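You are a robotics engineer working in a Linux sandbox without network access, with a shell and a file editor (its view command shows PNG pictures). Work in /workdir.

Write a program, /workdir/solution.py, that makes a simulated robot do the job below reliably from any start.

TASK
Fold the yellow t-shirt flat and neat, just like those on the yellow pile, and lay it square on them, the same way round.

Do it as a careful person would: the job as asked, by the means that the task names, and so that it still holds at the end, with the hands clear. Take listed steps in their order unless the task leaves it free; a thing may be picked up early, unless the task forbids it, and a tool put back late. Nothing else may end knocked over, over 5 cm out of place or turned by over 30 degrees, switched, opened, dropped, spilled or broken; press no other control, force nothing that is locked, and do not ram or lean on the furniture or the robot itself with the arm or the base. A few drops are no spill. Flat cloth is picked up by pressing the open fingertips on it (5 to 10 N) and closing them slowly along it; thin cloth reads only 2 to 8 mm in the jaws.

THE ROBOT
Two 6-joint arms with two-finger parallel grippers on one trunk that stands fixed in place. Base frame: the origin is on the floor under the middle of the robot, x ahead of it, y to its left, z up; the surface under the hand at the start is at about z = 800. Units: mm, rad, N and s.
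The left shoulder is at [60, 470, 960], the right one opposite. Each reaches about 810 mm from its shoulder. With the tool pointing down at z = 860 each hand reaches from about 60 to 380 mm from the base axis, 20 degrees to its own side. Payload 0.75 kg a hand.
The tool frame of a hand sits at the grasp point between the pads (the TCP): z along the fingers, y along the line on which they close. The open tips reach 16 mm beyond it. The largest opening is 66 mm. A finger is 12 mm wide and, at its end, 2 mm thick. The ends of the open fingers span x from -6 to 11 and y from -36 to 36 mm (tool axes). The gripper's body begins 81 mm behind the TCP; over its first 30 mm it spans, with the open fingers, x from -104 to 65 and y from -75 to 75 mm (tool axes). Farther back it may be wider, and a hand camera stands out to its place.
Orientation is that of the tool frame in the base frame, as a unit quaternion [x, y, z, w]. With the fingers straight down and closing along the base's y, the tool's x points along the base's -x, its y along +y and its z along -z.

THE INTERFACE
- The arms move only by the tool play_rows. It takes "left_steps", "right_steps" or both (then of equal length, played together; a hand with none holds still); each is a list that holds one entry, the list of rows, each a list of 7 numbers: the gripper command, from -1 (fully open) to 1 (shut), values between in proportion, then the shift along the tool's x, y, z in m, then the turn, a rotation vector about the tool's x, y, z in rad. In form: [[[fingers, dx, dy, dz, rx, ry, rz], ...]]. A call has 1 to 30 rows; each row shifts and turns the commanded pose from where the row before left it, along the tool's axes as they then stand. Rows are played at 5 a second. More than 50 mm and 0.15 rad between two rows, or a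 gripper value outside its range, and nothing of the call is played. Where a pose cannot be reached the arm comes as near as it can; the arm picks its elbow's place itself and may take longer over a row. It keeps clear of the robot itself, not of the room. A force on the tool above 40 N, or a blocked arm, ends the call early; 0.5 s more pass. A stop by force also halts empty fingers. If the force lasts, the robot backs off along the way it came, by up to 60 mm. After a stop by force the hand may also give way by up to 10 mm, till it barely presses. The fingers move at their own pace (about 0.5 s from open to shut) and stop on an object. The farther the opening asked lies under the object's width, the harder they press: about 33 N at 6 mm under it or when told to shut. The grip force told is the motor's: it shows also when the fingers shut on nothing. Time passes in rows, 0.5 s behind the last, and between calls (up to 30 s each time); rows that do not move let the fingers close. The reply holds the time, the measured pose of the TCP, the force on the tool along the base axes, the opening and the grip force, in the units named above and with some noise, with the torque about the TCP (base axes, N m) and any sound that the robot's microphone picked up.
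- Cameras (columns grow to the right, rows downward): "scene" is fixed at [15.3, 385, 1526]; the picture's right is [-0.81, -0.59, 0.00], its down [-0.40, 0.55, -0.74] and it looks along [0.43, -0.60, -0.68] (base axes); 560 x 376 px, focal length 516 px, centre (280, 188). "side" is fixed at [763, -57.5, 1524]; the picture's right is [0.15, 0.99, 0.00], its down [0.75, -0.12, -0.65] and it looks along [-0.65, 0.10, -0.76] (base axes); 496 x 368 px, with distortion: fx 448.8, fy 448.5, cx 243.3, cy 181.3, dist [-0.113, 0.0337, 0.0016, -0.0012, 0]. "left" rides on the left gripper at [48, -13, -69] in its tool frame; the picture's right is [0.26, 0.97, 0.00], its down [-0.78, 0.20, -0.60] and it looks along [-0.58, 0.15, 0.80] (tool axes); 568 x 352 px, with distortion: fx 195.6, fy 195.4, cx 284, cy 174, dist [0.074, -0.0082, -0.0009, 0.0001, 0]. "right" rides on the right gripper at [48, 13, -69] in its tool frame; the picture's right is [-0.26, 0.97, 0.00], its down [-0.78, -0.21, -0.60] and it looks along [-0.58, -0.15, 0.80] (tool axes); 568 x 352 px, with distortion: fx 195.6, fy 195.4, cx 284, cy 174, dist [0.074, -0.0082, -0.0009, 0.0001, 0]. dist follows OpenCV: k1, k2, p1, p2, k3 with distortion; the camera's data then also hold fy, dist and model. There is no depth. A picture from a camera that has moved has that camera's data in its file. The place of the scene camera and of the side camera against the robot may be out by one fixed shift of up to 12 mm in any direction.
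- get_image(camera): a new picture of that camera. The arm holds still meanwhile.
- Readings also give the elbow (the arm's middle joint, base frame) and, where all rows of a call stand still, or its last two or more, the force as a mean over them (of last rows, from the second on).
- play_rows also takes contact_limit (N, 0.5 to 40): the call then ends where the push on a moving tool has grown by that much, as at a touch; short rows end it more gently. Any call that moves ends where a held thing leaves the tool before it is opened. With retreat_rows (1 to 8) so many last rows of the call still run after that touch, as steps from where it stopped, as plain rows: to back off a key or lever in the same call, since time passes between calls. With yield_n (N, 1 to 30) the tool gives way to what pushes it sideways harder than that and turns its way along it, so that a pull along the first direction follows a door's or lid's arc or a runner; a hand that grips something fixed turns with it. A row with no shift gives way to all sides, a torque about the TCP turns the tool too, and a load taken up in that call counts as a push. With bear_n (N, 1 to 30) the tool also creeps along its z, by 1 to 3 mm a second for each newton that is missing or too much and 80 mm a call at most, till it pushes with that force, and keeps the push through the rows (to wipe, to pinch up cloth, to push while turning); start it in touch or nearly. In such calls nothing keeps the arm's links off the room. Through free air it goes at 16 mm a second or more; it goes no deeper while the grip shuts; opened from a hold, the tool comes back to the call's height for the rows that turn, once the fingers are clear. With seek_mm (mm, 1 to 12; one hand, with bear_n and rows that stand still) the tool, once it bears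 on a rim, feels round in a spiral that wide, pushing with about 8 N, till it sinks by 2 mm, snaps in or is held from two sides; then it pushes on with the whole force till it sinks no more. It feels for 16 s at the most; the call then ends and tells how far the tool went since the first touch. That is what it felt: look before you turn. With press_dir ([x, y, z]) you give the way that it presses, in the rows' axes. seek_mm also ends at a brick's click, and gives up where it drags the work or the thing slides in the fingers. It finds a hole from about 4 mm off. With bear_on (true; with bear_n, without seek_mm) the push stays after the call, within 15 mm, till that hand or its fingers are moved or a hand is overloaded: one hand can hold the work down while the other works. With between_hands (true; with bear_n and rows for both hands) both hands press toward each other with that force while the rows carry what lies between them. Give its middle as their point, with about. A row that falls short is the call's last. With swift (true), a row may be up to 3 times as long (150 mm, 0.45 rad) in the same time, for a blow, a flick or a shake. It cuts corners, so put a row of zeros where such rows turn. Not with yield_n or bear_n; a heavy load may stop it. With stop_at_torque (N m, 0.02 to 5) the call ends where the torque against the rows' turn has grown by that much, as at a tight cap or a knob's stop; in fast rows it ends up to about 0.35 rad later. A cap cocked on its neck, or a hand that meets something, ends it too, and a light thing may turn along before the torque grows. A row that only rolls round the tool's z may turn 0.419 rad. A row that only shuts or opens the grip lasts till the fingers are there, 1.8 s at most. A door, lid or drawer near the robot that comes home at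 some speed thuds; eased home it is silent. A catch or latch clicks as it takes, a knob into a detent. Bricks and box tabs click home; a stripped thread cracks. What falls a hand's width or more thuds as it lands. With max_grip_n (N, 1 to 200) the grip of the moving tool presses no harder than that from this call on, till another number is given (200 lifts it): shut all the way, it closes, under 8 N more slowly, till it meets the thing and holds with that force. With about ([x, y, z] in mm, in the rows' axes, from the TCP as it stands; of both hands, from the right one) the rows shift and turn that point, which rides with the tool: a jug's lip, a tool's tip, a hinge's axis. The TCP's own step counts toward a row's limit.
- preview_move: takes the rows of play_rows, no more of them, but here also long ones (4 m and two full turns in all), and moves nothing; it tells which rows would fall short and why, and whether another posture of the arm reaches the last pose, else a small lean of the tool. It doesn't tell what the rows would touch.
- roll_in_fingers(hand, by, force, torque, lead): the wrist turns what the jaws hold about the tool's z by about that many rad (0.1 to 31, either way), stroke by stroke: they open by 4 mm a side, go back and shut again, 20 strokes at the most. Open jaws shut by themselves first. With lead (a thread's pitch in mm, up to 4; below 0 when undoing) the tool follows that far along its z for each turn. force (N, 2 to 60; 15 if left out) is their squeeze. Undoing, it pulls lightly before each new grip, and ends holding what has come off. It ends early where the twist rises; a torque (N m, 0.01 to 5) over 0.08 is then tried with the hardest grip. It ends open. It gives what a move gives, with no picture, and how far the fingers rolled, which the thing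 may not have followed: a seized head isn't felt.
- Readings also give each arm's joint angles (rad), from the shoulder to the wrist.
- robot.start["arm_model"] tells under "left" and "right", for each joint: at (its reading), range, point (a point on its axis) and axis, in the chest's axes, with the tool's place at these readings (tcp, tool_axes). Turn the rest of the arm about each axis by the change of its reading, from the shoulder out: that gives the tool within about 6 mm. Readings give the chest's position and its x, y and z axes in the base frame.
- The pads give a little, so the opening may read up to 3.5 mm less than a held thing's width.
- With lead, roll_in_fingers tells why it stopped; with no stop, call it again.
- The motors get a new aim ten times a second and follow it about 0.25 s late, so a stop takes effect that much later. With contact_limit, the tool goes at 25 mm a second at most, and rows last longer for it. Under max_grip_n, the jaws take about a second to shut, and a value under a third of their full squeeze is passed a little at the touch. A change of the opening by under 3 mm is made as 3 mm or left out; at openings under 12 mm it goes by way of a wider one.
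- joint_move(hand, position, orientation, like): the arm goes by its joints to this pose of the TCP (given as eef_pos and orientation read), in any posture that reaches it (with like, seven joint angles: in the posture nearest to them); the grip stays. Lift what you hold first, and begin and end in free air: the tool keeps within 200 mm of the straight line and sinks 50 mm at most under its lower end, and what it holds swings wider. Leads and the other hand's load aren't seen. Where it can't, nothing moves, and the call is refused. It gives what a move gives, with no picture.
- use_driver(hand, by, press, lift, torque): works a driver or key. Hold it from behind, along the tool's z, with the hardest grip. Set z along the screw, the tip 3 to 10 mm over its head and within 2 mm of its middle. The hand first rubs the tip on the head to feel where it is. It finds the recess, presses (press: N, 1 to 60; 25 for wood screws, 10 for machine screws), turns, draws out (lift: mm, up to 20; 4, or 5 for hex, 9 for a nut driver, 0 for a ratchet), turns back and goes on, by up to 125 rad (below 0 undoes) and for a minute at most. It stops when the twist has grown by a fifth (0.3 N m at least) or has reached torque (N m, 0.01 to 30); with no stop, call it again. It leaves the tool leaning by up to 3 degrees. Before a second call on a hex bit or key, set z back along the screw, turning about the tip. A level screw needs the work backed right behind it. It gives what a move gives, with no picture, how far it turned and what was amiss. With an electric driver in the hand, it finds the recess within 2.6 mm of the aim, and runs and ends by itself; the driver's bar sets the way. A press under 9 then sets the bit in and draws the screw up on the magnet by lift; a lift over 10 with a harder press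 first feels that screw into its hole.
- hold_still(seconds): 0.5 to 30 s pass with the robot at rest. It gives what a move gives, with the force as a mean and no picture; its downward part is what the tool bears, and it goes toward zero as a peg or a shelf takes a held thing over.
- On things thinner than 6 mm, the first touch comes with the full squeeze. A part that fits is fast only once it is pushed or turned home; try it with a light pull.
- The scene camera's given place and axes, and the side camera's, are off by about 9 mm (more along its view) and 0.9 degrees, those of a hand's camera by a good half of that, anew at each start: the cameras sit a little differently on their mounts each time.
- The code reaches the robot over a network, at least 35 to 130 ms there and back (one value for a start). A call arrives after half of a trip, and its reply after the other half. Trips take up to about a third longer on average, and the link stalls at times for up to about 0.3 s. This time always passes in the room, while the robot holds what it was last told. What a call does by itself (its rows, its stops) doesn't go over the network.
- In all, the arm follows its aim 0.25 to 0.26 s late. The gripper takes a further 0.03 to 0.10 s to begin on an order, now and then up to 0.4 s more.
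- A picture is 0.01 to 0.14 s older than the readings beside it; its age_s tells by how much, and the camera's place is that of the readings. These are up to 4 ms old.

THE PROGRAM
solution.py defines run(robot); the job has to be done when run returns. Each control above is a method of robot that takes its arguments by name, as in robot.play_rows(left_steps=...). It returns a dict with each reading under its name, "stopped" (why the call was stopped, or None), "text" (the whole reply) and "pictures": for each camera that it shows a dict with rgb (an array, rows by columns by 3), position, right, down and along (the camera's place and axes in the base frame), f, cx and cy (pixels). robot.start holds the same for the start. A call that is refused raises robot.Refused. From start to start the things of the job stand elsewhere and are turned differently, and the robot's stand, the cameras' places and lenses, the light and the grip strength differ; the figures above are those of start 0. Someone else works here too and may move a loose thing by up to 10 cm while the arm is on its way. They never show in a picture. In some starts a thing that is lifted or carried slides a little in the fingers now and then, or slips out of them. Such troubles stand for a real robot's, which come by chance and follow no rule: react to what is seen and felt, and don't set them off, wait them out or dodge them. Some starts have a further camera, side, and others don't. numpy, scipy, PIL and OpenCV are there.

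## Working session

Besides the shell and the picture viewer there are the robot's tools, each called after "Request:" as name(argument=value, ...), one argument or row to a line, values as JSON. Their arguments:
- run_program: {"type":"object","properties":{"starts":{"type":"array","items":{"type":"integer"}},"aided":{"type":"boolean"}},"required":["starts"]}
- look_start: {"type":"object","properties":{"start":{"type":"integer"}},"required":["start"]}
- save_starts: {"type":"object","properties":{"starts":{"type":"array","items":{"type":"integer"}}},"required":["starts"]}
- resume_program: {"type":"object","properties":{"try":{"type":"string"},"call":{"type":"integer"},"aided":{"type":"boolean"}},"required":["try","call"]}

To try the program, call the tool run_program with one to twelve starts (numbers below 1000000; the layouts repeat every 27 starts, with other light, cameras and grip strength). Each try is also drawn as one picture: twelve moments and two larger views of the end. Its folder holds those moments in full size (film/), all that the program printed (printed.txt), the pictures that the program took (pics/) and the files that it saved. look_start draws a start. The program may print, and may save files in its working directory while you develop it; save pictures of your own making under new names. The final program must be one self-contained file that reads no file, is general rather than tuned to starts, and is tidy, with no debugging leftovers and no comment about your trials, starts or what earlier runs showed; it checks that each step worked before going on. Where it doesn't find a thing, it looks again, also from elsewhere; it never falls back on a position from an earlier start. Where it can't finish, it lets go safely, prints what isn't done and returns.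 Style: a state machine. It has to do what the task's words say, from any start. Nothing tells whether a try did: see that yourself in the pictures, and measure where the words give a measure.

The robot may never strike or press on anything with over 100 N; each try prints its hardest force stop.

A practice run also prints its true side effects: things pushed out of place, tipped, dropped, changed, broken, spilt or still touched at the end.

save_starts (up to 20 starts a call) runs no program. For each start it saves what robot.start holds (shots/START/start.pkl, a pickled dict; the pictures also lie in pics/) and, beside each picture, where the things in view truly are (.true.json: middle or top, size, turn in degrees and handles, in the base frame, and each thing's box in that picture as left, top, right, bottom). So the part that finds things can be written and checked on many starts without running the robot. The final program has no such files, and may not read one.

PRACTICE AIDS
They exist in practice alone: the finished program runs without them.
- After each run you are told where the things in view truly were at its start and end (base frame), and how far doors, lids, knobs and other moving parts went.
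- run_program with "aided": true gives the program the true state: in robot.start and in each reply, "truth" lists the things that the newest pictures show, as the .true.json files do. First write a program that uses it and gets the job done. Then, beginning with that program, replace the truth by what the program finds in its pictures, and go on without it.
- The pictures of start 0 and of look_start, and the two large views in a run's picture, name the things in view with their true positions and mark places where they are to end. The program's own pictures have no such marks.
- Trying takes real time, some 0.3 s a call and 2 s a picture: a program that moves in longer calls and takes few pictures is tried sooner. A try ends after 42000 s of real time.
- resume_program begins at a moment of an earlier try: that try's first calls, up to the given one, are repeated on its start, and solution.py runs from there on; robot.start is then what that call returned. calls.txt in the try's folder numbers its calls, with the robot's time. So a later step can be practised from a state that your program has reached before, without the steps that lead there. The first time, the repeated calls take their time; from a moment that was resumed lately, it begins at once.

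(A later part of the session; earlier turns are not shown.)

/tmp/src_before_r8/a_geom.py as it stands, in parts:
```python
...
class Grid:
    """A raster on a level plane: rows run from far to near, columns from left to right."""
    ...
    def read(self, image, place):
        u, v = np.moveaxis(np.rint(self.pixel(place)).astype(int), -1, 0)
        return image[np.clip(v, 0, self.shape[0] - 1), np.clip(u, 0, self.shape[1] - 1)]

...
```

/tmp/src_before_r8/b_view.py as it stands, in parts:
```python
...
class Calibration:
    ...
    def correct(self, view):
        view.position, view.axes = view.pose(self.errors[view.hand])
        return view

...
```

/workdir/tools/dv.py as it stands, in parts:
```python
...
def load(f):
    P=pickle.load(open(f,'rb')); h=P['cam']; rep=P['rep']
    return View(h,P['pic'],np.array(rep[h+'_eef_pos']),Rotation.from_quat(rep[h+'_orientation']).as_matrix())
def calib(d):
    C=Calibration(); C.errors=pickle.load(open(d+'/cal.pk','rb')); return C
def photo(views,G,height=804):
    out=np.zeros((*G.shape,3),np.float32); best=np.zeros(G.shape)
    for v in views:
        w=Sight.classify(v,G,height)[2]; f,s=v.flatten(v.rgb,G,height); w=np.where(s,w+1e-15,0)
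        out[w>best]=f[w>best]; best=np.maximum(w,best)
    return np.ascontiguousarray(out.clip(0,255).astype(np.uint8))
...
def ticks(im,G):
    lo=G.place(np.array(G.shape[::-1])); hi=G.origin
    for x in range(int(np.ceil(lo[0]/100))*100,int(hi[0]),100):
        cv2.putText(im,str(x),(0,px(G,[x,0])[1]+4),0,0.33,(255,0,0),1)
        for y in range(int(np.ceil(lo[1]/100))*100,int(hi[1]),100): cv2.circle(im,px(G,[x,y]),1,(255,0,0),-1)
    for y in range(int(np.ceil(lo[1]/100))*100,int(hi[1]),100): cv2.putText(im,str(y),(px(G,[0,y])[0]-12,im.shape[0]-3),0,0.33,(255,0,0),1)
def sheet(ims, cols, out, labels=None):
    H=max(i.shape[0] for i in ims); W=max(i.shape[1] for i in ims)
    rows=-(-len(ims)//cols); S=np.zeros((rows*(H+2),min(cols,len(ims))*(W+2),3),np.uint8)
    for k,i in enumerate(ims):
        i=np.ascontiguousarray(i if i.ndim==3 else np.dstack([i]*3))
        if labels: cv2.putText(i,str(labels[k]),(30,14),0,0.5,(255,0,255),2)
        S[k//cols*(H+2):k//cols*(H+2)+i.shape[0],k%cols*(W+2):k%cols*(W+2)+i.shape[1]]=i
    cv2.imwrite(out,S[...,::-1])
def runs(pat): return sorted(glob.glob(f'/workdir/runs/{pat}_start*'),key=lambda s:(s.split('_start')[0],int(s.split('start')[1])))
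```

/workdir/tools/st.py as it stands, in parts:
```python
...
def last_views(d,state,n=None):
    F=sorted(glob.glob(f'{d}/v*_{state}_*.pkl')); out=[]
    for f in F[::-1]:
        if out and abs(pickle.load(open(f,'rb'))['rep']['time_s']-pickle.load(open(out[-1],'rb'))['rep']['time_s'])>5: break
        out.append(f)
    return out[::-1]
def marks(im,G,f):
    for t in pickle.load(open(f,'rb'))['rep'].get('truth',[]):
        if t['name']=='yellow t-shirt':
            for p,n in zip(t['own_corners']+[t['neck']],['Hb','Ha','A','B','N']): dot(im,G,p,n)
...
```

```bash
cd /workdir && cat src/c_sight.py; diff /tmp/e_job_sidepinch.py src/e_job.py
```

```text
# ---------------------------------------------------------------- seeing cloth

class Sight:
    """What some views show together on a level plane: yellow cloth, the ink of its print and bare ground."""

    def __init__(self, views, grid, height=TABLE + 4):
        self.grid = grid
        total, share, inked = np.zeros((3, *grid.shape), np.float32)
        self.bare = np.zeros(grid.shape, bool)
        for view in views:
            yellow, ink, weight = self.classify(view, grid, height)
            total += weight
            share += weight * yellow
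            inked += weight * ink
            self.bare |= (yellow < 0.15) & (weight > 0.1 * weight.max())
        self.seen = total > 0
        self.yellow = self.seen & (share > 0.5 * total) & ~self.bare
        self.ink = inked / (total + 1e-12)

    @staticmethod
    def classify(view, grid, height):
        """How yellow (0 to 1) each cell looks, how much darker than a fold's warm shade, and how sharply the view sees it."""
        smooth = cv2.GaussianBlur(view.rgb, (0, 0), 0.6)
        tone = np.log(smooth + 8)
        hue = (tone - np.log(290 - smooth)) @ (-1.5, 2.5, -1.0)
        light = cv2.GaussianBlur(view.rgb.max(-1), (0, 0), 1.0)
        dark = light < 0.45 * np.percentile(light, 85)
        fingers = morph(morph(dark, cv2.MORPH_OPEN, 3), cv2.MORPH_DILATE, 4)
        flat, seen = view.flatten(np.dstack([hue, tone @ (-1.0, 0.4, 0.27), fingers]), grid, height)
        seen &= flat[..., 2] < 0.01
        drop = view.position[2] - height
        distance = np.hypot(np.linalg.norm(grid.places - view.position[:2], axis=-1), drop)
        seen &= distance < 2.3 * drop
        if seen.sum() < 500:
            return np.zeros((3, *grid.shape), np.float32)
        index = flat[..., 0]
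        wood = np.percentile(index[seen], 20)
        wood = np.median(index[seen & (index < wood + 0.2)])
        coloured = seen & (index > wood + 0.3)
        if coloured.sum() < 200:
            return np.zeros(grid.shape), np.zeros(grid.shape), seen * (drop / distance ** 2) ** 2
        cloth = np.percentile(index[coloured], 30)
        yellow = np.clip((index - wood) / (cloth - wood), 0, 1)
        return yellow, flat[..., 1] - np.median(flat[..., 1][coloured]), seen * (drop / distance ** 2) ** 2

    def patches(self, least=4000.0, outside=None):
        """The patches of cloth larger than an area, the largest first; a rectangle may be left out."""
        mask = self.yellow if outside is None else self.yellow & (outside.beyond(self.grid.places) > 0)
        mask = morph(morph(mask, cv2.MORPH_CLOSE, 2), cv2.MORPH_OPEN, 2)
        outlines, _ = cv2.findContours(mask.astype(np.uint8), cv2.RETR_EXTERNAL, cv2.CHAIN_APPROX_NONE)
        found = [Patch(self, self.grid.place(o[:, 0])) for o in outlines if cv2.contourArea(o) * self.grid.step ** 2 > least]
        return sorted(found, key=lambda patch: -patch.area)


class Box(NamedTuple):
    centre: np.ndarray
    along: np.ndarray
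    length: float
    width: float

    def point(self, along=0.0, across=0.0):
        return self.centre + self.along * along + left_of(self.along) * across

    def local(self, places):
        return (places - self.centre) @ np.array([self.along, left_of(self.along)]).T

    def beyond(self, places):
        """How far places lie outside the rectangle."""
        return (np.abs(self.local(places)) - (self.length / 2, self.width / 2)).max(-1)


class Patch:
    """The outline of a piece of cloth."""

    def __init__(self, sight, outline):
        self.sight, self.grid, self.outline = sight, sight.grid, outline
        self.mask = self.grid.fill(outline)
        self.points = self.grid.places[self.mask]
        self.area = len(self.points) * self.grid.step ** 2
        self.centre = self.points.mean(0)
        rim = morph(self.mask, cv2.MORPH_DILATE, 2) & ~self.mask
        self.hidden = max(float((~sight.seen[part]).mean()) for part in (rim, self.mask))

    def tip(self, way, near=None, within=np.inf):
        """The point of the outline that lies farthest along a direction."""
        ring = resampled(self.outline, 2.0)
        if near is not None:
            gap = np.linalg.norm(ring - near, axis=1)
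            ring = ring[gap <= max(within, gap.min())]
        reach = ring @ way
        close = (reach > reach.max() - 3) & (np.linalg.norm(ring - ring[np.argmax(reach)], axis=1) < 20)
        return ring[close].mean(0)

    def profile(self, way, place, offsets):
        """How far the cloth reaches from a place along a direction, on lines so far to the left of it."""
        ahead, aside = np.array([way, left_of(way)]) @ (self.outline - place).T
        return np.array([ahead[np.abs(aside - offset) < 2.5].max(initial=0.0) for offset in offsets])

    def end(self, way, place):
        """Where the cloth ends along a direction, on the line through a place."""
        return place + way * self.profile(way, place, (-4.0, 0.0, 4.0)).max()

    def print_near(self, place, within):
        """The darkest spot of ink near a place, and how much it stands out from the cloth round it."""
        inner = (morph(self.mask, cv2.MORPH_ERODE, 4) & self.sight.seen).astype(np.float32)
        ink = np.clip(self.sight.ink, -0.1, 0.2) * inner
        spot, wide = (cv2.GaussianBlur(ink, (0, 0), s / self.grid.step) / (cv2.GaussianBlur(inner, (0, 0), s / self.grid.step) + 0.1)
                      for s in (11.0, 40.0))
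        near = np.linalg.norm(self.grid.places - place, axis=-1) < within
        _, strength, _, pixel = cv2.minMaxLoc((spot - wide) * near)
        return self.grid.place(pixel), strength

    def around(self, place, radius):
        return self.points[np.linalg.norm(self.points - place, axis=1) < radius]

    def box(self, way):
        """The smallest rectangle round the patch, its first axis being the one nearest to a direction."""
        angle = cv2.minAreaRect(self.outline.astype(np.float32))[2]
        along = direction(heading(way) + wrap(angle - heading(way), 90))
        axes = np.array([along, left_of(along)])
        low, high = (self.outline @ axes.T).min(0), (self.outline @ axes.T).max(0)
        return Box((low + high) / 2 @ axes, along, *(high - low))

    def flaps(self):
        """(end, outward direction, score) of the parts that stick out; those between two notches come first."""
        ring = resampled(self.outline, 3.0)
        hull = cv2.convexHull(ring.astype(np.float32))
        depth = np.array([cv2.pointPolygonTest(hull, point, True) for point in ring.tolist()])
        around = np.arange(1, 34)
        found = []
        for i in np.flatnonzero(depth < 2.0):
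            before, after = (i - around) % len(ring), (i + around) % len(ring)
            notches = np.array([before[np.argmax(depth[before] + around * 0.05)], after[np.argmax(depth[after] + around * 0.05)]])
            root, chord = ring[notches].mean(0), np.diff(ring[notches], axis=0)[0]
            way = unit([chord[1], -chord[0]])
            way *= np.sign(way @ (ring[i] - root) + 1e-9)
            part = ring[np.concatenate([before, after])]
            middle = part[np.argmin(np.abs((part - root) @ unit(chord)) + 1e3 * ((part - root) @ way < 0))]
            length = (middle - root) @ way
            found.append((middle, way, 3 * depth[notches].min() + 40 * length / (np.linalg.norm(chord) + 20)))
        flaps = []
        for flap in sorted(found, key=lambda flap: -flap[2]):
            if all(np.linalg.norm(flap[0] - other[0]) > 60 for other in flaps):
                flaps.append(flap)
        return flaps


def resampled(outline, step):
    """A closed outline, smoothed a little, with evenly spaced points."""
    ring = sum(np.roll(outline, shift, 0) for shift in range(-2, 3)) / 5
    ring = np.vstack([ring, ring[:1]])
    run = np.concatenate([[0.0], np.cumsum(np.linalg.norm(np.diff(ring, axis=0), axis=1))])
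    return np.column_stack([np.interp(np.arange(0, run[-1], step), run, column) for column in ring.T])


# One side of a flat t-shirt: along the seam from the hem, and outward from the seam.
BODY_WIDTH, BODY_LENGTH = 348.0, 482.0
PRINT = np.array([315.0, -BODY_WIDTH / 2])
ARMPIT, CUFF_LOW, CUFF_TOP, SHOULDER_END = np.array([(288.0, 0.0), (287.0, 36.0), (374.0, 86.0), (432.0, 0.0)])
SIDE_LINE = np.vstack([np.linspace((60.0, 0.0), ARMPIT, 14), np.linspace(ARMPIT, CUFF_LOW, 5),
                       np.linspace(CUFF_LOW, CUFF_TOP, 9), np.linspace(CUFF_TOP, SHOULDER_END, 9)])
HEM_LINE = np.vstack([np.linspace((180.0, 0.0), (0.0, 0.0), 10), np.linspace((0.0, 0.0), (0.0, -BODY_WIDTH), 17),
                      np.linspace((0.0, -BODY_WIDTH), (180.0, -BODY_WIDTH), 10)])
# The collar's end of the outline: from the middle of the neck sideways, and outward.
COLLAR_LINE = np.array([(0.0, 0.0), (37.0, 6.0), (56.0, 17.0), (74.0, 2.0), (90.0, -4.0)])


class Side(NamedTuple):
    """A side seam with its sleeve, as found in an outline."""
    origin: np.ndarray
    along: np.ndarray
    out: np.ndarray
    misfit: float

    def place(self, local):
        return self.origin + np.asarray(local) @ np.array([self.along, self.out])

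    def local(self, place):
        return (place - self.origin) @ np.array([self.along, self.out]).T

    def opposite(self):
        return self._replace(origin=self.place((0.0, -BODY_WIDTH)), out=-self.out)


def find_sides(patch, line, anchor):
    """Where a line of the shirt's pattern lies on the outline, the best fit first.

    The anchor is a distance from the hem at which the line has 180 mm of straight seam behind it.
    """
    ring = resampled(patch.outline, 3.0)
    tree = cKDTree(ring)
    turning = np.sign(cv2.contourArea(ring.astype(np.float32), True))
    guesses = []
    for i in range(0, len(ring), 2):
        for way in (1, -1):
            along = unit(ring[i] - ring[(i - 60 * way) % len(ring)])
            side = Side(ring[i] - along * anchor, along, -left_of(along) * way * turning, 0.0)
            guesses.append(side._replace(misfit=np.minimum(tree.query(side.place(line))[0], 30).mean()))
    fitted = []
    for side in sorted(guesses, key=lambda side: side.misfit)[:16]:
        for _ in range(12):
            points = side.place(line)
            gap, nearest = tree.query(points)
            weight = 1 / (1 + (gap / 8) ** 2)
            mine, theirs = (np.average(p, 0, weight) for p in (points, ring[nearest]))
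            m = ((points - mine) * weight[:, None]).T @ (ring[nearest] - theirs)
            spin = turn(UP * heading([m[0, 0] + m[1, 1], m[0, 1] - m[1, 0]]))[:2, :2]
            side = Side(theirs + spin @ (side.origin - mine), spin @ side.along, spin @ side.out, np.sqrt((gap ** 2).mean()))
        fitted.append(side)
    sides = []
    for side in sorted(fitted, key=lambda side: side.misfit):
        if all(np.linalg.norm(side.place(CUFF_TOP) - other.place(CUFF_TOP)) > 60 for other in sides):
            sides.append(side)
    return sides


def find_neck(patch, way, place):
    """The middle of the collar where the cloth ends beyond a place, and how far the outline is from a collar's."""
    sideways = np.arange(-84.0, 85.0, 3.0)
    collar = np.interp(np.abs(sideways), *COLLAR_LINE.T)
    fits = []
    for shift in np.arange(-45.0, 46.0, 3.0):
        rest = patch.profile(way, place, sideways + shift) - collar
        slope, level = np.polyfit(sideways, rest, 1)
        fits.append((np.std(rest - np.clip(slope, -0.15, 0.15) * sideways), shift, level))
    misfit, shift, level = min(fits)
    return place + way * level + left_of(way) * shift, misfit


# ---------------------------------------------------------------- seeing the bench and the pile's board

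BOARD_LENGTH, BOARD_WIDTH, BOARD_TOP = 310.0, 270.0, TABLE + 9


def find_board(views, grid):
    """The rectangle that has the board's grey-blue inside its rim and wood outside, and the share of the rim that shows so."""
    total, votes = np.zeros((2, *grid.shape), np.float32)
    for view in views:
        yellow, _, weight = Sight.classify(view, grid, BOARD_TOP)
        weight = weight * (yellow < 0.3)
        tone = np.log(cv2.GaussianBlur(view.rgb, (0, 0), 0.8) + 8)
        blue = view.flatten(tone[..., 2] - tone[..., 0], grid, BOARD_TOP)[0]
        if (weight > 0).sum() > 500:
            total += weight
            votes += weight * np.clip((blue - np.median(blue[weight > 0])) / 0.2 - 1, -1, 1)
    votes /= total + 1e-12
    stencil = Grid(-220, 222, -220, 222, grid.step)
    middle = stencil.places.mean((0, 1))
    best = (-np.inf,)
    for angle in np.arange(-45.0, 45.0, 1.5):
        along = direction(angle)
        depth = np.minimum(BOARD_LENGTH / 2 - np.abs((stencil.places - middle) @ along),
                           BOARD_WIDTH / 2 - np.abs((stencil.places - middle) @ left_of(along)))
        rim = (np.clip(depth / 2, -1, 1) * (np.abs(depth) < 12)).astype(np.float32)
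        _, score, _, pixel = cv2.minMaxLoc(cv2.filter2D(votes, -1, rim / np.abs(rim).sum(), borderType=cv2.BORDER_CONSTANT))
        best = max(best, (score, angle, pixel))
    return Box(grid.place(best[2]), direction(best[1]), BOARD_LENGTH, BOARD_WIDTH), best[0]


def find_edge(views):
    """The x of the bench's near edge: coming from the middle, the first place where the wood ends."""
    grid = Grid(150, 640, -260, 260, 2.0)
    wood = []
    for view in views:
        light, seen = view.flatten(view.rgb.sum(-1), grid)
        yellow, _, weight = Sight.classify(view, grid, TABLE)
        usable = seen & (yellow < 0.3)
        middle = usable & (weight > 0) & (grid.places[..., 0] > 420)
        if middle.sum() > 500:
            wood.append(np.where(usable, light / np.median(light[middle]), np.nan))
    level = np.ma.median(np.ma.masked_invalid(np.hstack(wood)), axis=1).filled(0)
    drop = np.maximum(level[:-4] - level[4:], 0) / (level[:-4] + 0.1) * (level[:-4] > 0.7)
    row = int(np.argmax(drop > 0.6 * drop.max()))
    row += int(np.argmax(drop[row:row + 6])) + 2
    return float(grid.places[row, 0, 0])
23,26c23,24
< # Laying the folded shirt: the hands' distance from its fold and their height, as shares of its length, and how far it is over.
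< LAY = ((0.02, 0.97, 0.5), (0.28, 0.8, 0.6), (0.58, 0.55, 0.72), (0.84, 0.3, 0.85), (1.0, 0.13, 0.95))
< # The right hand's pinch pushes the shoulder in before it takes it, so more of the shirt hangs from that hand.
< LEAD = {'left': -5.0, 'right': 17.0}
---
> # Laying the folded shirt: the hands' distance from its fold and their height, as shares of its length, and how they lean back.
> LAY = ((0.02, 0.97, 3), (0.28, 0.8, 10), (0.58, 0.55, 18), (0.82, 0.33, 26), (0.97, 0.18, 30))
345c343
<         far = max(self.edge + 248, 540.0)
---
>         far = max(self.edge + 230, 540.0)
405c403
<         arms.to(hold(collar + 74, 85, 0.9, 14.0, ahead), SLOW + 40).to(hold(collar + 38, 52, 1.0, 10.0, ahead), SLOW).wait().play()
---
>         arms.to(hold(collar + 86, 88, 0.9, 12.0, ahead), SLOW + 40).to(hold(collar + PAR('hem', 52), 52, 1.0, 4.0, ahead), SLOW).wait().play()
457,463c455,459
<         end = self.corner(pack.along, far, 38.0) - pack.along * 46
<         near = self.shirt.end(-far, end - far * 100) + far * 40
<         pull = 26.0
<         spots = pinch(arms, {'left': Grasp(near, -far, -90, 60.0, (0, 0), (8.0, 21.0), -7.0)})
<         arms.to({'left': arms.goal['left'].moved(rise=24.0).leaning(far * 46)}).shift(['left'], -far * pull, speed=SLOW / 2).play()
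<         spots.update(pinch(arms, {'right': Grasp(end, pack.along, 0, 62.0, (0, 20), (8.0, 21.0), -7.0)}))
<         spots = {'left': spots['left'] + far * (5 - pull), 'right': spots['right']}
---
>         grasps = {hand: Grasp(self.corner(pack.along, -SIDE[hand] * far, PAR('inset', 36.0)) - pack.along * PAR('bite', 47.0), pack.along,
>                               0, 62.0, (0, 20 * (hand == 'right')), (8.0, 21.0), -7.0, lean=18) for hand in HANDS}
>         spots = pinch(arms, {'left': grasps['left']})
>         arms.shift(['left'], rise=15.0).to({'left': arms.goal['left'].moved(rise=18.0).leaning(far * 40 + pack.along * 13)}).play()
>         spots.update(pinch(arms, {'right': grasps['right']}))
465,466c461,462
<         hang = pack.length / 2 + (middle - pack.centre) @ pack.along
<         fold = pile.point(3 - pack.length / 2, -(middle - pack.centre) @ far - 8)
---
>         hang = pack.length / 2 + (middle - pack.centre) @ pack.along + PAR('extra', 14.0)
>         fold = pile.point(-FOLDED_LENGTH / 2 - PAR('back', 8.0), (pack.centre - middle) @ far)
468c464
<         held = dict(arms.goal)
---
>         yaws = {hand: arms.goal[hand].yaw for hand in HANDS}
470c466
<         def hold(place, z, turned, flipped, ahead=0.0, height=0.0):
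---
>         def hold(place, z, turned, lean=0.0):
472,480c468,474
<             poses = {hand: held[hand].at(place + SIDE[hand] * across * (np.linalg.norm(line) / 2 + 2) + pile.along * ahead * (hang + LEAD[hand]),
<                                          z + height * (hang + LEAD[hand]), yaw=held[hand].yaw + twist * turned) for hand in HANDS}
<             return {'left': poses['left']._replace(yaw=poses['left'].yaw + 180 * flipped).leaning(-across * min(40 + 60 * flipped, 62)),
<                     'right': poses['right'].moved(rise=20 * max(flipped - 0.5, 0)).leaning(left_of(across) * 66 * (flipped - 0.45))}
< 
<         arms.to({hand: pose.at(pose.place, TABLE + 45) for hand, pose in held.items()})
<         arms.to(hold(middle - pack.along * 45, TABLE, 0.1, 0.3, height=0.8))
<         arms.to(hold(middle - pack.along * 45, PILE_TOP + 50, 0.3, 0.5, height=1.0))
<         arms.to(hold(fold - pile.along * 8, PILE_TOP + 35, 1.0, 0.5, height=1.0), STEADY - 60).wait(2).play()
---
>             return {hand: Pose(*(place + SIDE[hand] * across * (np.linalg.norm(line) / 2 + 2)), z, yaws[hand] + twist * turned,
>                                *(left_of(across) * lean - SIDE[hand] * across * 12), SHUT) for hand in HANDS}
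> 
>         arms.to({hand: pose.at(pose.place, TABLE + 45) for hand, pose in arms.goal.items()})
>         arms.to(hold(middle - pack.along * 45, TABLE + 0.8 * hang, 0.1))
>         arms.to(hold(middle - pack.along * 45, PILE_TOP + hang + 50, 0.3))
>         arms.to(hold(fold, PILE_TOP + hang + 35, 1.0), STEADY - 60).wait(2).play()
483,484c477,478
<         for ahead, height, flipped in LAY:
<             arms.to(hold(fold, PILE_TOP, 1.0, flipped, ahead, height), SLOW + 20)
---
>         for ahead, height, lean in LAY:
>             arms.to(hold(fold + pile.along * ahead * hang, PILE_TOP + height * hang, 1.0, lean), SLOW + 20)
487,490c481
<         away = unit(left_of(pile.along) + 0.25 * pile.along)
<         arms.to({'left': arms.goal['left']._replace(grip=24.0), 'right': arms.goal['right'].moved(pile.along * 12, grip=30.0)}).wait()
<         arms.to({'left': arms.goal['left'].moved(away * 62, 8.0), 'right': arms.goal['right'].moved(pile.along * 44, 24.0)}, SLOW)
<         arms.to({'left': arms.goal['left'].moved(away * 40, 70.0), 'right': arms.goal['right'].moved(rise=70.0).leaning((0, 0))}).play()
---
>         release_flap(arms, pile.along).play()
```

```bash
cd /workdir && cat tools/sk.py; ls runs | tail -20; ls runs/031* runs/032*; export OMP_NUM_THREADS=1; python3 tools/sk.py 031
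```

```text
"""sk.py RUN [start]: side peeks, hang views and final of a stack"""
exec(open('/workdir/tools/st.py').read().split("if __name__")[0])
import glob
rows=[]
for R in sys.argv[1].split(','):
  for d in runs(R):
    if len(sys.argv)>2 and d.split('start')[-1] not in sys.argv[2].split(','): continue
    row=[]; S=400
    def fit(im):
        s=S/max(im.shape[:2]); im=cv2.resize(im,None,fx=s,fy=s,interpolation=cv2.INTER_CUBIC); o=np.zeros((S,S,3),np.uint8); o[:im.shape[0],:im.shape[1]]=im[:S,:S]; return o
    def raw(f): return pickle.load(open(f,'rb'))['pic']['rgb'][...,::-1].astype(np.uint8)
    for f in sorted(glob.glob(d+'/k*_stack*'))[-4:]: row.append(fit(cv2.imread(f)[50:350,80:380]))
    for f in sorted(glob.glob(d+'/v*_stack*'))[-2:]: row.append(fit(raw(f)[:,108:460]))
    F=last_views(d,'inspect'); C=calib(d)
    if F:
        V=[C.correct(load(f)) for f in F]; G=Grid(230,600,-360,10,1.0); im=photo(V,G,868); ticks(im,G); marks(im,G,F[-1]); row.append(fit(im[...,::-1].copy()))
        row.append(fit(raw(F[0])[0:230,170:400]))
    while len(row)%4: row.append(np.zeros((S,S,3),np.uint8))
    for i in range(0,len(row),4):
        r=np.hstack(row[i:i+4]).copy(); cv2.putText(r,d.split('/')[-1],(4,18),0,.7,(0,0,255),2); rows.append(r)
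cv2.imwrite('/workdir/view/a.png',np.vstack(rows))
026_start12
026_start18
026_start20
026_start21
026_start25
026_start3
026_start6
027_start101
027_start82
027_start84
027_start86
027_start89
027_start91
027_start94
027_start99
028_start86
029_start86
030_start86
031_start86
032_start86
runs/031_start86:
cal.pk
calls.txt
film
film.png
k114_fold_half_side.png
k116_fold_half_side.png
k120_fold_half_side.png
k156_stack_side.png
k160_stack_side.png
k162_stack_side.png
k166_stack_side.png
log.txt
pics
printed.txt
s109_fold_half.pk
s121_check_pack.pk
s127_fetch_pile.pk
s151_stack.pk
s167_inspect.pk
s173_clear_pile.pk
solution.py
v034_fold_half_left.pkl
v035_fold_half_right.pkl
v036_check_pack_left.pkl
v037_check_pack_right.pkl
v038_check_pack_left.pkl
v039_check_pack_right.pkl
v040_fetch_pile_right.pkl
v041_fetch_pile_right.pkl
v042_fetch_pile_right.pkl
v043_fetch_pile_right.pkl
v044_fetch_pile_right.pkl
v045_fetch_pile_right.pkl
v046_fetch_pile_right.pkl
v047_fetch_pile_right.pkl
v048_stack_left.pkl
v049_stack_right.pkl
v050_inspect_right.pkl
v051_inspect_right.pkl
v052_inspect_right.pkl

runs/032_start86:
cal.pk
calls.txt
film
film.png
k114_fold_half_side.png
k116_fold_half_side.png
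k120_fold_half_side.png
k156_stack_side.png
k160_stack_side.png
k162_stack_side.png
k166_stack_side.png
log.txt
pics
printed.txt
s109_fold_half.pk
s121_check_pack.pk
s127_fetch_pile.pk
s151_stack.pk
s167_inspect.pk
s173_clear_pile.pk
solution.py
v034_fold_half_left.pkl
v035_fold_half_right.pkl
v036_check_pack_left.pkl
v037_check_pack_right.pkl
v038_check_pack_left.pkl
v039_check_pack_right.pkl
v040_fetch_pile_right.pkl
v041_fetch_pile_right.pkl
v042_fetch_pile_right.pkl
v043_fetch_pile_right.pkl
v044_fetch_pile_right.pkl
v045_fetch_pile_right.pkl
v046_fetch_pile_right.pkl
v047_fetch_pile_right.pkl
v048_stack_left.pkl
v049_stack_right.pkl
v050_inspect_right.pkl
v051_inspect_right.pkl
v052_inspect_right.pkl
```

View /workdir/view/a.png

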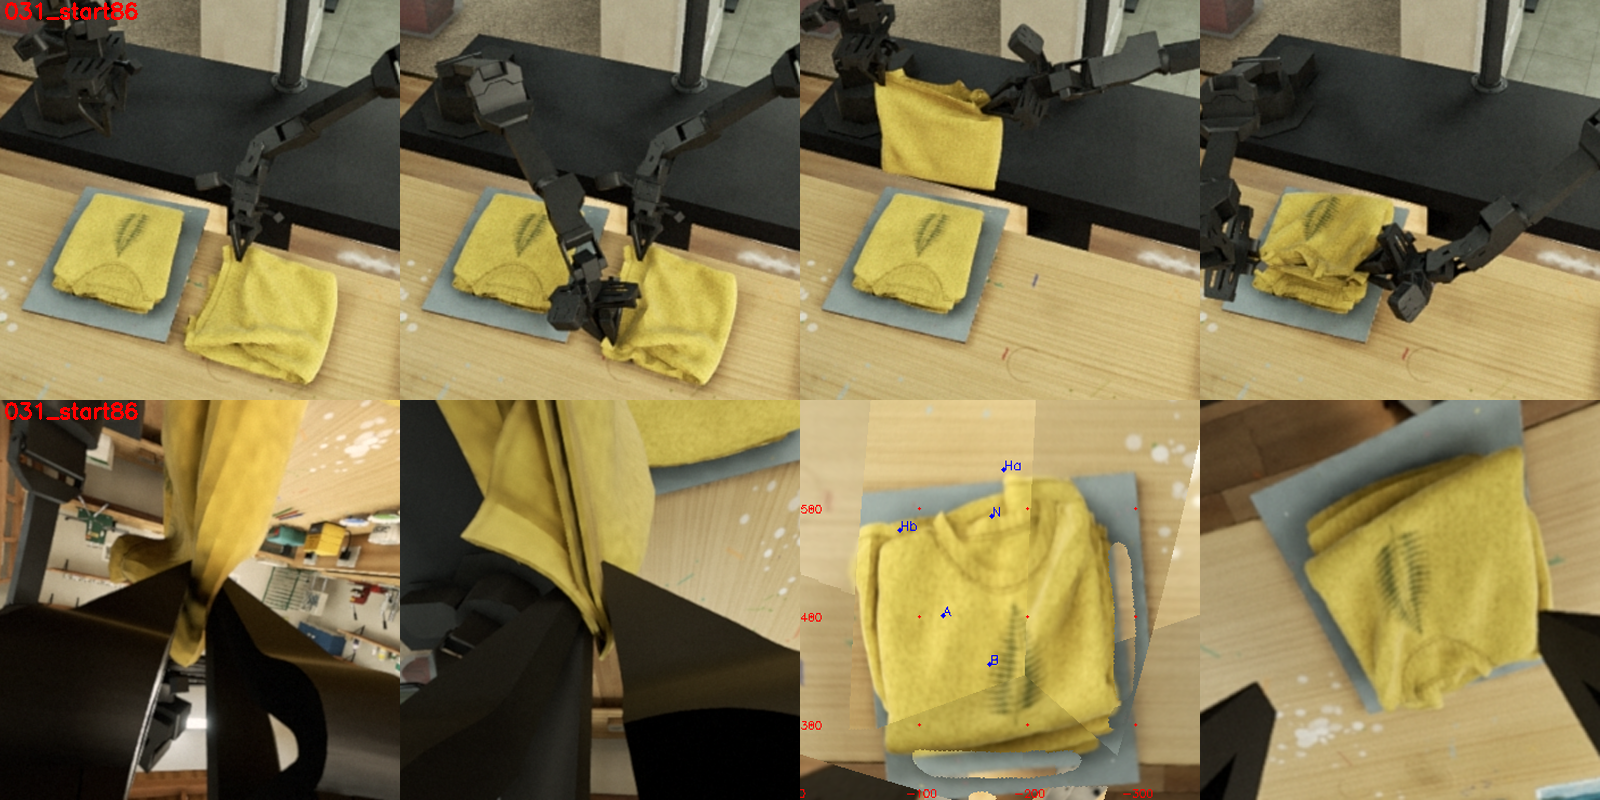

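```bash
cd /workdir && export OMP_NUM_THREADS=1; cat tools/st.py | head -70; cat tools/pk.py; head -20 runs/032_start86/calls.txt; sed -n '/== stack/,$p' runs/032_start86/log.txt; sed -n '/== stack/,$p' runs/031_start86/log.txt
```

```text
"""st.py RUN state[,state] [res]: ortho photo of the last survey views made in these states"""
exec(open('/workdir/tools/dv.py').read())
def last_views(d,state,n=None):
    F=sorted(glob.glob(f'{d}/v*_{state}_*.pkl')); out=[]
    for f in F[::-1]:
        if out and abs(pickle.load(open(f,'rb'))['rep']['time_s']-pickle.load(open(out[-1],'rb'))['rep']['time_s'])>5: break
        out.append(f)
    return out[::-1]
def marks(im,G,f):
    for t in pickle.load(open(f,'rb'))['rep'].get('truth',[]):
        if t['name']=='yellow t-shirt':
            for p,n in zip(t['own_corners']+[t['neck']],['Hb','Ha','A','B','N']): dot(im,G,p,n)
if __name__=='__main__':
    res=float(sys.argv[3]) if len(sys.argv)>3 else 2.; G=Grid(220,820,-400,380,res); ims=[]; lab=[]
    for state in sys.argv[2].split(','):
        for d in runs(sys.argv[1]):
            F=last_views(d,state)
            if not F: continue
            C=calib(d); V=[C.correct(load(f)) for f in F]; im=photo(V,G); ticks(im,G)
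            for p in Sight(V,G).patches()[:1]: draw(im,G,p.outline)
            marks(im,G,F[-1]); ims.append(im); lab.append(d.split('/')[-1].replace('start','')+' '+state)
    sheet(ims,int(1600/G.shape[1]),'/workdir/view/a.png',lab)
"""pk.py RUN starts: pack and final stack close up"""
exec(open('/workdir/tools/st.py').read().split("if __name__")[0])
ims=[];lab=[]
for st,box,h in (('check_pack',(290,590,-60,270),815),('inspect',(250,560,-360,-30),865)):
  for d in runs(sys.argv[1]):
    if sys.argv[2]!='all' and d.split('start')[1].split('_')[0] not in sys.argv[2].split(','): continue
    F=last_views(d,st)
    if not F: continue
    C=calib(d); V=[C.correct(load(f)) for f in F]; G=Grid(*box,0.8)
    im=photo(V,G,h); ticks(im,G); marks(im,G,F[-1]); ims.append(im); lab.append(d.split('/')[-1].replace('start',''))
sheet(ims,4,'/workdir/view/a.png',lab)
1 1.4 s play_rows
2 1.4 s get_image
3 1.5 s get_image
4 3.7 s play_rows
5 3.7 s get_image
6 3.8 s get_image
7 5.7 s play_rows
8 5.8 s get_image
9 5.8 s get_image
10 8.6 s play_rows
11 8.7 s get_image
12 8.7 s get_image
13 10.7 s play_rows
14 10.8 s get_image
15 10.8 s get_image
16 12.7 s play_rows
17 12.8 s get_image
18 12.8 s get_image
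19 22.7 s play_rows
20 22.7 s get_image
== stack call 151 t 215.8
   truth [[351, 19, 809], [478, 0, 814], [380, 86, 805], [469, 109, 815]] neck [441.0, 6.0, 802.0] top 847.0 corners [[332, 239, 817], [322, 17, 809], [534, 6, 806], [533, 227, 815]]
   board truth [408.0, -184.0, 804.0] 3.0 top [409.0, -177.0, 840.0] -86.0 seen (array([ 408. , -187.9]), 2)
  #152 rows=6 t=217.8 dt=2.0 wall=663
      l [367, 20, 853, 1, 18, 8] err=[-1.4  0.8  1.6] F=[-1.9  4.5  0. ] open=63.0   
  #153 rows=3 t=218.9 dt=1.1 wall=678
      l [365, 23, 800, 1, 18, 8] err=[ 1.3 -4.3  7.7] F=[-0.3 -0.5  3.4] open=63.2   
  #154 rows=10 t=221.5 dt=2.6 wall=740
      l [363, 61, 792, 1, 18, 21] err=[ 2.6 -8.5 16.2] F=[-1.5 -0.2 12.1] open=5.8   
  #155 rows=6 t=223.8 dt=2.3 wall=794
      l [363, 61, 825, 1, 40, -12] err=[ 0.2 -0.7  0.9] F=[ 1.8 -3.3 -1.7] open=3.6   
      peek truth [[349, 66, 837], [475, 0, 815], [378, 87, 806], [468, 109, 815]] neck [436.0, 6.0, 802.0] top 852.0
  #157 rows=7 t=225.8 dt=2.0 wall=846
      l [363, 61, 825, 1, 40, -12] err=[-0.1 -0.6  1.1] F=[ 2.5 -3.1 -1.1] open=3.6
      r [519, 10, 854, 1, 24, 9] err=[0.7 2.2 6.5] F=[2.  2.  0.9] open=63.0   
  #158 rows=3 t=227.0 dt=1.2 wall=880
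      l [363, 61, 825, 1, 40, -12] err=[-0.3 -1.3  0.6] F=[ 1.1 -0.9  0.8] open=3.6
      r [517, 8, 801, 1, 24, 9] err=[0.7 2.9 6.2] F=[1.5 0.9 1.6] open=63.0   
  #159 rows=10 t=229.6 dt=2.6 wall=960
      l [363, 61, 825, 1, 40, -12] err=[-0.9 -0.7  0. ] F=[-0.3 -1.2  0.2] open=3.6
      r [513, 42, 787, 1, 24, 22] err=[ 5.8  4.7 17. ] F=[2.6 0.8 9.2] open=8.4   
      peek truth [[348, 66, 836], [489, 26, 823], [380, 85, 806], [469, 107, 816]] neck [446.0, 22.0, 802.0] top 851.0
  #161 rows=22 t=234.7 dt=5.1 wall=1089
      l [272, -114, 1092, -82, 7, -31] err=[0.6 1.3 3.1] F=[-0.6  4.  -2.6] open=3.6
      r [280, -271, 1092, -82, -1, 12] err=[0.5 1.9 1.1] F=[3.1 2.4 1.4] open=7.4   
      peek truth [[268, -98, 1107], [259, -249, 1120], [230, -258, 977], [279, -208, 1016]] neck [260.0, -285.0, 1059.0] top 1126.0
  #165 rows=14 t=238.2 dt=3.5 wall=1197
      l [473, -104, 887, -82, -4, -49] err=[1.2 0.2 4.7] F=[ 1.  -0.4  1.4] open=3.6
      r [481, -260, 887, -82, -31, 10] err=[-0.5  2.4  1.4] F=[-6.1 -1.9 -0.8] open=7.4   
      peek truth [[472, -84, 901], [482, -234, 934], [351, -255, 897], [365, -181, 875]] neck [437.0, -274.0, 883.0] top 934.0
  #167 rows=5 t=239.9 dt=1.7 wall=1245
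      l [502, -102, 975, -82, 4, -59] err=[1.4 0.5 2.6] F=[ 5.2 -5.5  0.5] open=29.6
      r [511, -259, 975, -82, -23, 14] err=[0.8 1.3 1.4] F=[-1.7 -0.3 -0.9] open=30.4   
== inspect call 167 t 239.9
   truth [[494, -87, 863], [534, -201, 878], [348, -257, 894], [364, -182, 877]] neck [428.0, -277.0, 863.0] top 905.0 corners [[257, -162, 871], [325, -319, 862], [523, -263, 855], [497, -54, 866]]
   board truth [408.0, -184.0, 804.0] 3.0 top [409.0, -177.0, 840.0] -86.0 seen (array([ 408. , -187.9]), 2)
  #168 rows=15 t=243.6 dt=3.7 wall=1268
      l [292, 440, 1100, 0, 0, 0] err=[ 1.3  1.4 -2.1] F=[ 2.8 -1.5  1.5] open=65.6
      r [298, -188, 1150, 0, 0, 0] err=[ 1.8 -0.3  1.4] F=[ 0.2 -0.4 -3.1] open=66.0   
  #170 rows=8 t=245.9 dt=2.3 wall=1277
      r [418, -263, 1150, 90, 0, 0] err=[0.8 0.2 3. ] F=[-5.1 -2.8 -4.7] open=66.0   
  #172 rows=13 t=249.2 dt=3.3 wall=1291
      r [418, -153, 1150, -80, 7, 7] err=[1.8 1.  3.2] F=[-4.7 -3.8 -5.2] open=66.0   
   inspect 43 [-76.6  26.6] 0.038 Box(centre=array([ 405.9, -182.5]), along=array([1. , 0.1]), length=np.float64(232.71983300942446), width=np.float64(211.7729993843872)) Box(centre=array([ 390.8, -192.1]), along=array([1. , 0.2]), length=np.float64(287.8427689124262), width=np.float64(226.8970981636221))
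== clear_pile call 173 t 249.2
   truth [[494, -87, 863], [534, -201, 878], [348, -257, 894], [364, -182, 877]] neck [428.0, -277.0, 863.0] top 905.0 corners [[257, -162, 871], [325, -319, 862], [523, -263, 855], [497, -54, 865]]
   board truth [408.0, -184.0, 804.0] 3.0 top [409.0, -177.0, 840.0] -86.0 seen (array([ 408. , -187.9]), 2)
== stack call 151 t 211.5
   truth [[358, 9, 810], [480, -4, 815], [381, 86, 805], [469, 110, 815]] neck [441.0, 5.0, 802.0] top 848.0 corners [[336, 226, 821], [322, 4, 823], [541, 14, 824], [533, 225, 821]]
   board truth [391.0, -176.0, 804.0] 5.0 top [391.0, -169.0, 840.0] -83.0 seen (array([ 392. , -178.9]), 4)
  #152 rows=7 t=213.8 dt=2.3 wall=501
      l [330, 34, 849, -89, 8, 0] err=[-0.6 -0.8  2.9] F=[0.2 1.1 0.8] open=61.6   
  #153 rows=3 t=214.9 dt=1.1 wall=514
      l [329, 36, 796, -89, 8, 0] err=[ 1.9 -3.3  8.3] F=[-0.5  1.3 15.9] open=61.6   
  #154 rows=10 t=217.5 dt=2.6 wall=589
      l [366, 36, 795, -89, 21, 0] err=[-0.1 -5.1 10.1] F=[-1.5 -1.   6.8] open=7.2   
  #155 rows=6 t=219.3 dt=1.8 wall=640
      l [340, 35, 819, -89, 46, 0] err=[ 1.8 -0.4  2. ] F=[ 1.4 -3.2 -2.3] open=6.8   
      peek truth [[348, 16, 814], [473, -6, 814], [375, 84, 806], [465, 107, 815]] neck [436.0, 5.0, 802.0] top 848.0
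  #157 rows=6 t=221.1 dt=1.8 wall=688
      l [340, 35, 819, -89, 46, 0] err=[0.8 0.3 2.3] F=[ 1.3 -3.  -2.2] open=6.8
      r [515, 7, 853, 1, 19, 10] err=[0.8 1.5 7.7] F=[-1.1 -2.1  0.3] open=62.0   
  #158 rows=3 t=222.3 dt=1.2 wall=719
      l [340, 35, 819, -89, 46, 0] err=[0.5 1.  2. ] F=[ 0.4 -0.1  0.2] open=6.8
      r [513, 5, 800, 1, 18, 8] err=[1.5 1.6 6.6] F=[0.8 1.9 1. ] open=62.0   
  #159 rows=10 t=224.8 dt=2.5 wall=790
      l [340, 35, 819, -89, 46, 0] err=[-0.1  1.3  1.4] F=[ 1.2 -1.  -0.1] open=6.8
      r [510, 39, 785, 1, 18, 21] err=[ 6.8  5.5 17.4] F=[ 3.3  1.7 13.1] open=6.0   
      peek truth [[347, 18, 813], [488, 21, 818], [374, 83, 806], [462, 107, 820]] neck [447.0, 21.0, 809.0] top 848.0
  #161 rows=28 t=231.1 dt=6.3 wall=1028
      l [252, -104, 1077, -83, 7, -62] err=[-0.8  1.8  2.8] F=[-1.5  2.6 -1.2] open=6.8
      r [272, -271, 1099, -83, -3, 0] err=[0.8 1.3 3. ] F=[1.6 4.2 1.2] open=4.8   
      peek truth [[251, -121, 1096], [248, -242, 1127], [255, -136, 1021], [279, -190, 976]] neck [239.0, -204.0, 1100.0] top 1134.0
  #165 rows=21 t=236.2 dt=5.1 wall=1335
      l [451, -80, 875, -2, 7, -62] err=[0.6 0.4 5.3] F=[-2.7  3.8  1. ] open=6.8
      r [492, -246, 887, -83, -29, -2] err=[0.5 2.4 1.9] F=[-8.  -3.5 -1. ] open=4.8   
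      peek truth [[475, -89, 883], [481, -212, 924], [402, -123, 873], [357, -165, 860]] neck [458.0, -177.0, 907.0] top 924.0
  #167 rows=8 t=238.5 dt=2.3 wall=1414
      l [464, 21, 953, -2, 7, -62] err=[0.8 1.3 3. ] F=[ 4.1 -1.9 -1.5] open=23.6
      r [548, -239, 981, -83, 0, 0] err=[1.3 1.6 3.5] F=[7.6 3.4 2.8] open=29.8   
== inspect call 167 t 238.5
   truth [[480, -82, 863], [536, -178, 846], [401, -122, 873], [356, -165, 860]] neck [493.0, -167.0, 864.0] top 895.0 corners [[274, -71, 871], [313, -280, 862], [541, -228, 834], [479, -38, 850]]
   board truth [391.0, -176.0, 804.0] 5.0 top [391.0, -169.0, 840.0] -83.0 seen (array([ 392. , -178.9]), 4)
  #168 rows=13 t=241.6 dt=3.1 wall=1427
      l [292, 440, 1100, 0, 0, 0] err=[ 0.3  2.1 -1.4] F=[-0.2 -0.2 -2. ] open=66.0
      r [282, -179, 1150, 0, 0, 0] err=[ 2.1 -0.1  2.7] F=[-0.3 -0.2 -2.3] open=66.0   
  #170 rows=8 t=243.9 dt=2.3 wall=1436
      r [402, -254, 1150, 90, 0, 0] err=[ 0.6 -0.1  2.9] F=[-4.4 -2.5 -4. ] open=66.0   
  #172 rows=13 t=247.1 dt=3.2 wall=1447
      r [402, -144, 1150, -80, 7, 7] err=[ 0.2 -0.7  3.5] F=[-4.  -4.6 -5.2] open=66.0   
   inspect 30 [-48.8 -18.2] 0.059 Box(centre=array([ 388.4, -175.2]), along=array([1. , 0.1]), length=np.float64(234.74394417127766), width=np.float64(211.64377259795046)) Box(centre=array([ 397.1, -162.7]), along=array([1. , 0.2]), length=np.float64(257.20408568277753), width=np.float64(237.11806384628846))
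== clear_pile call 173 t 247.1
   truth [[480, -82, 863], [536, -178, 846], [401, -122, 873], [356, -165, 860]] neck [493.0, -167.0, 864.0] top 895.0 corners [[274, -71, 871], [313, -280, 862], [541, -228, 834], [479, -38, 850]]
   board truth [391.0, -176.0, 804.0] 5.0 top [391.0, -169.0, 840.0] -83.0 seen (array([ 392. , -178.9]), 4)
```

```bash
cd /workdir && export OMP_NUM_THREADS=1; cat > tools/pz.py <<'EOF'
"""pz.py RUNS: pack close up, at two heights + raw"""
exec(open('/workdir/tools/st.py').read().split("if __name__")[0])
ims=[];lab=[]
for R in sys.argv[1].split(','):
  for d in runs(R):
    F=last_views(d,'check_pack')
    if not F: continue
    C=calib(d); V=[C.correct(load(f)) for f in F]; G=Grid(290,590,-50,260,0.6)
    for v in (V[-2:-1],V[-1:]):
        im=photo(v,G,810); ticks(im,G); marks(im,G,F[-1]); ims.append(im); lab.append(d.split('/')[-1].replace('start',''))
sheet(ims,2 if len(ims)<5 else 3,'/workdir/view/a.png',lab)
EOF
python3 tools/pz.py 031,032
```

```text
(no output)
```

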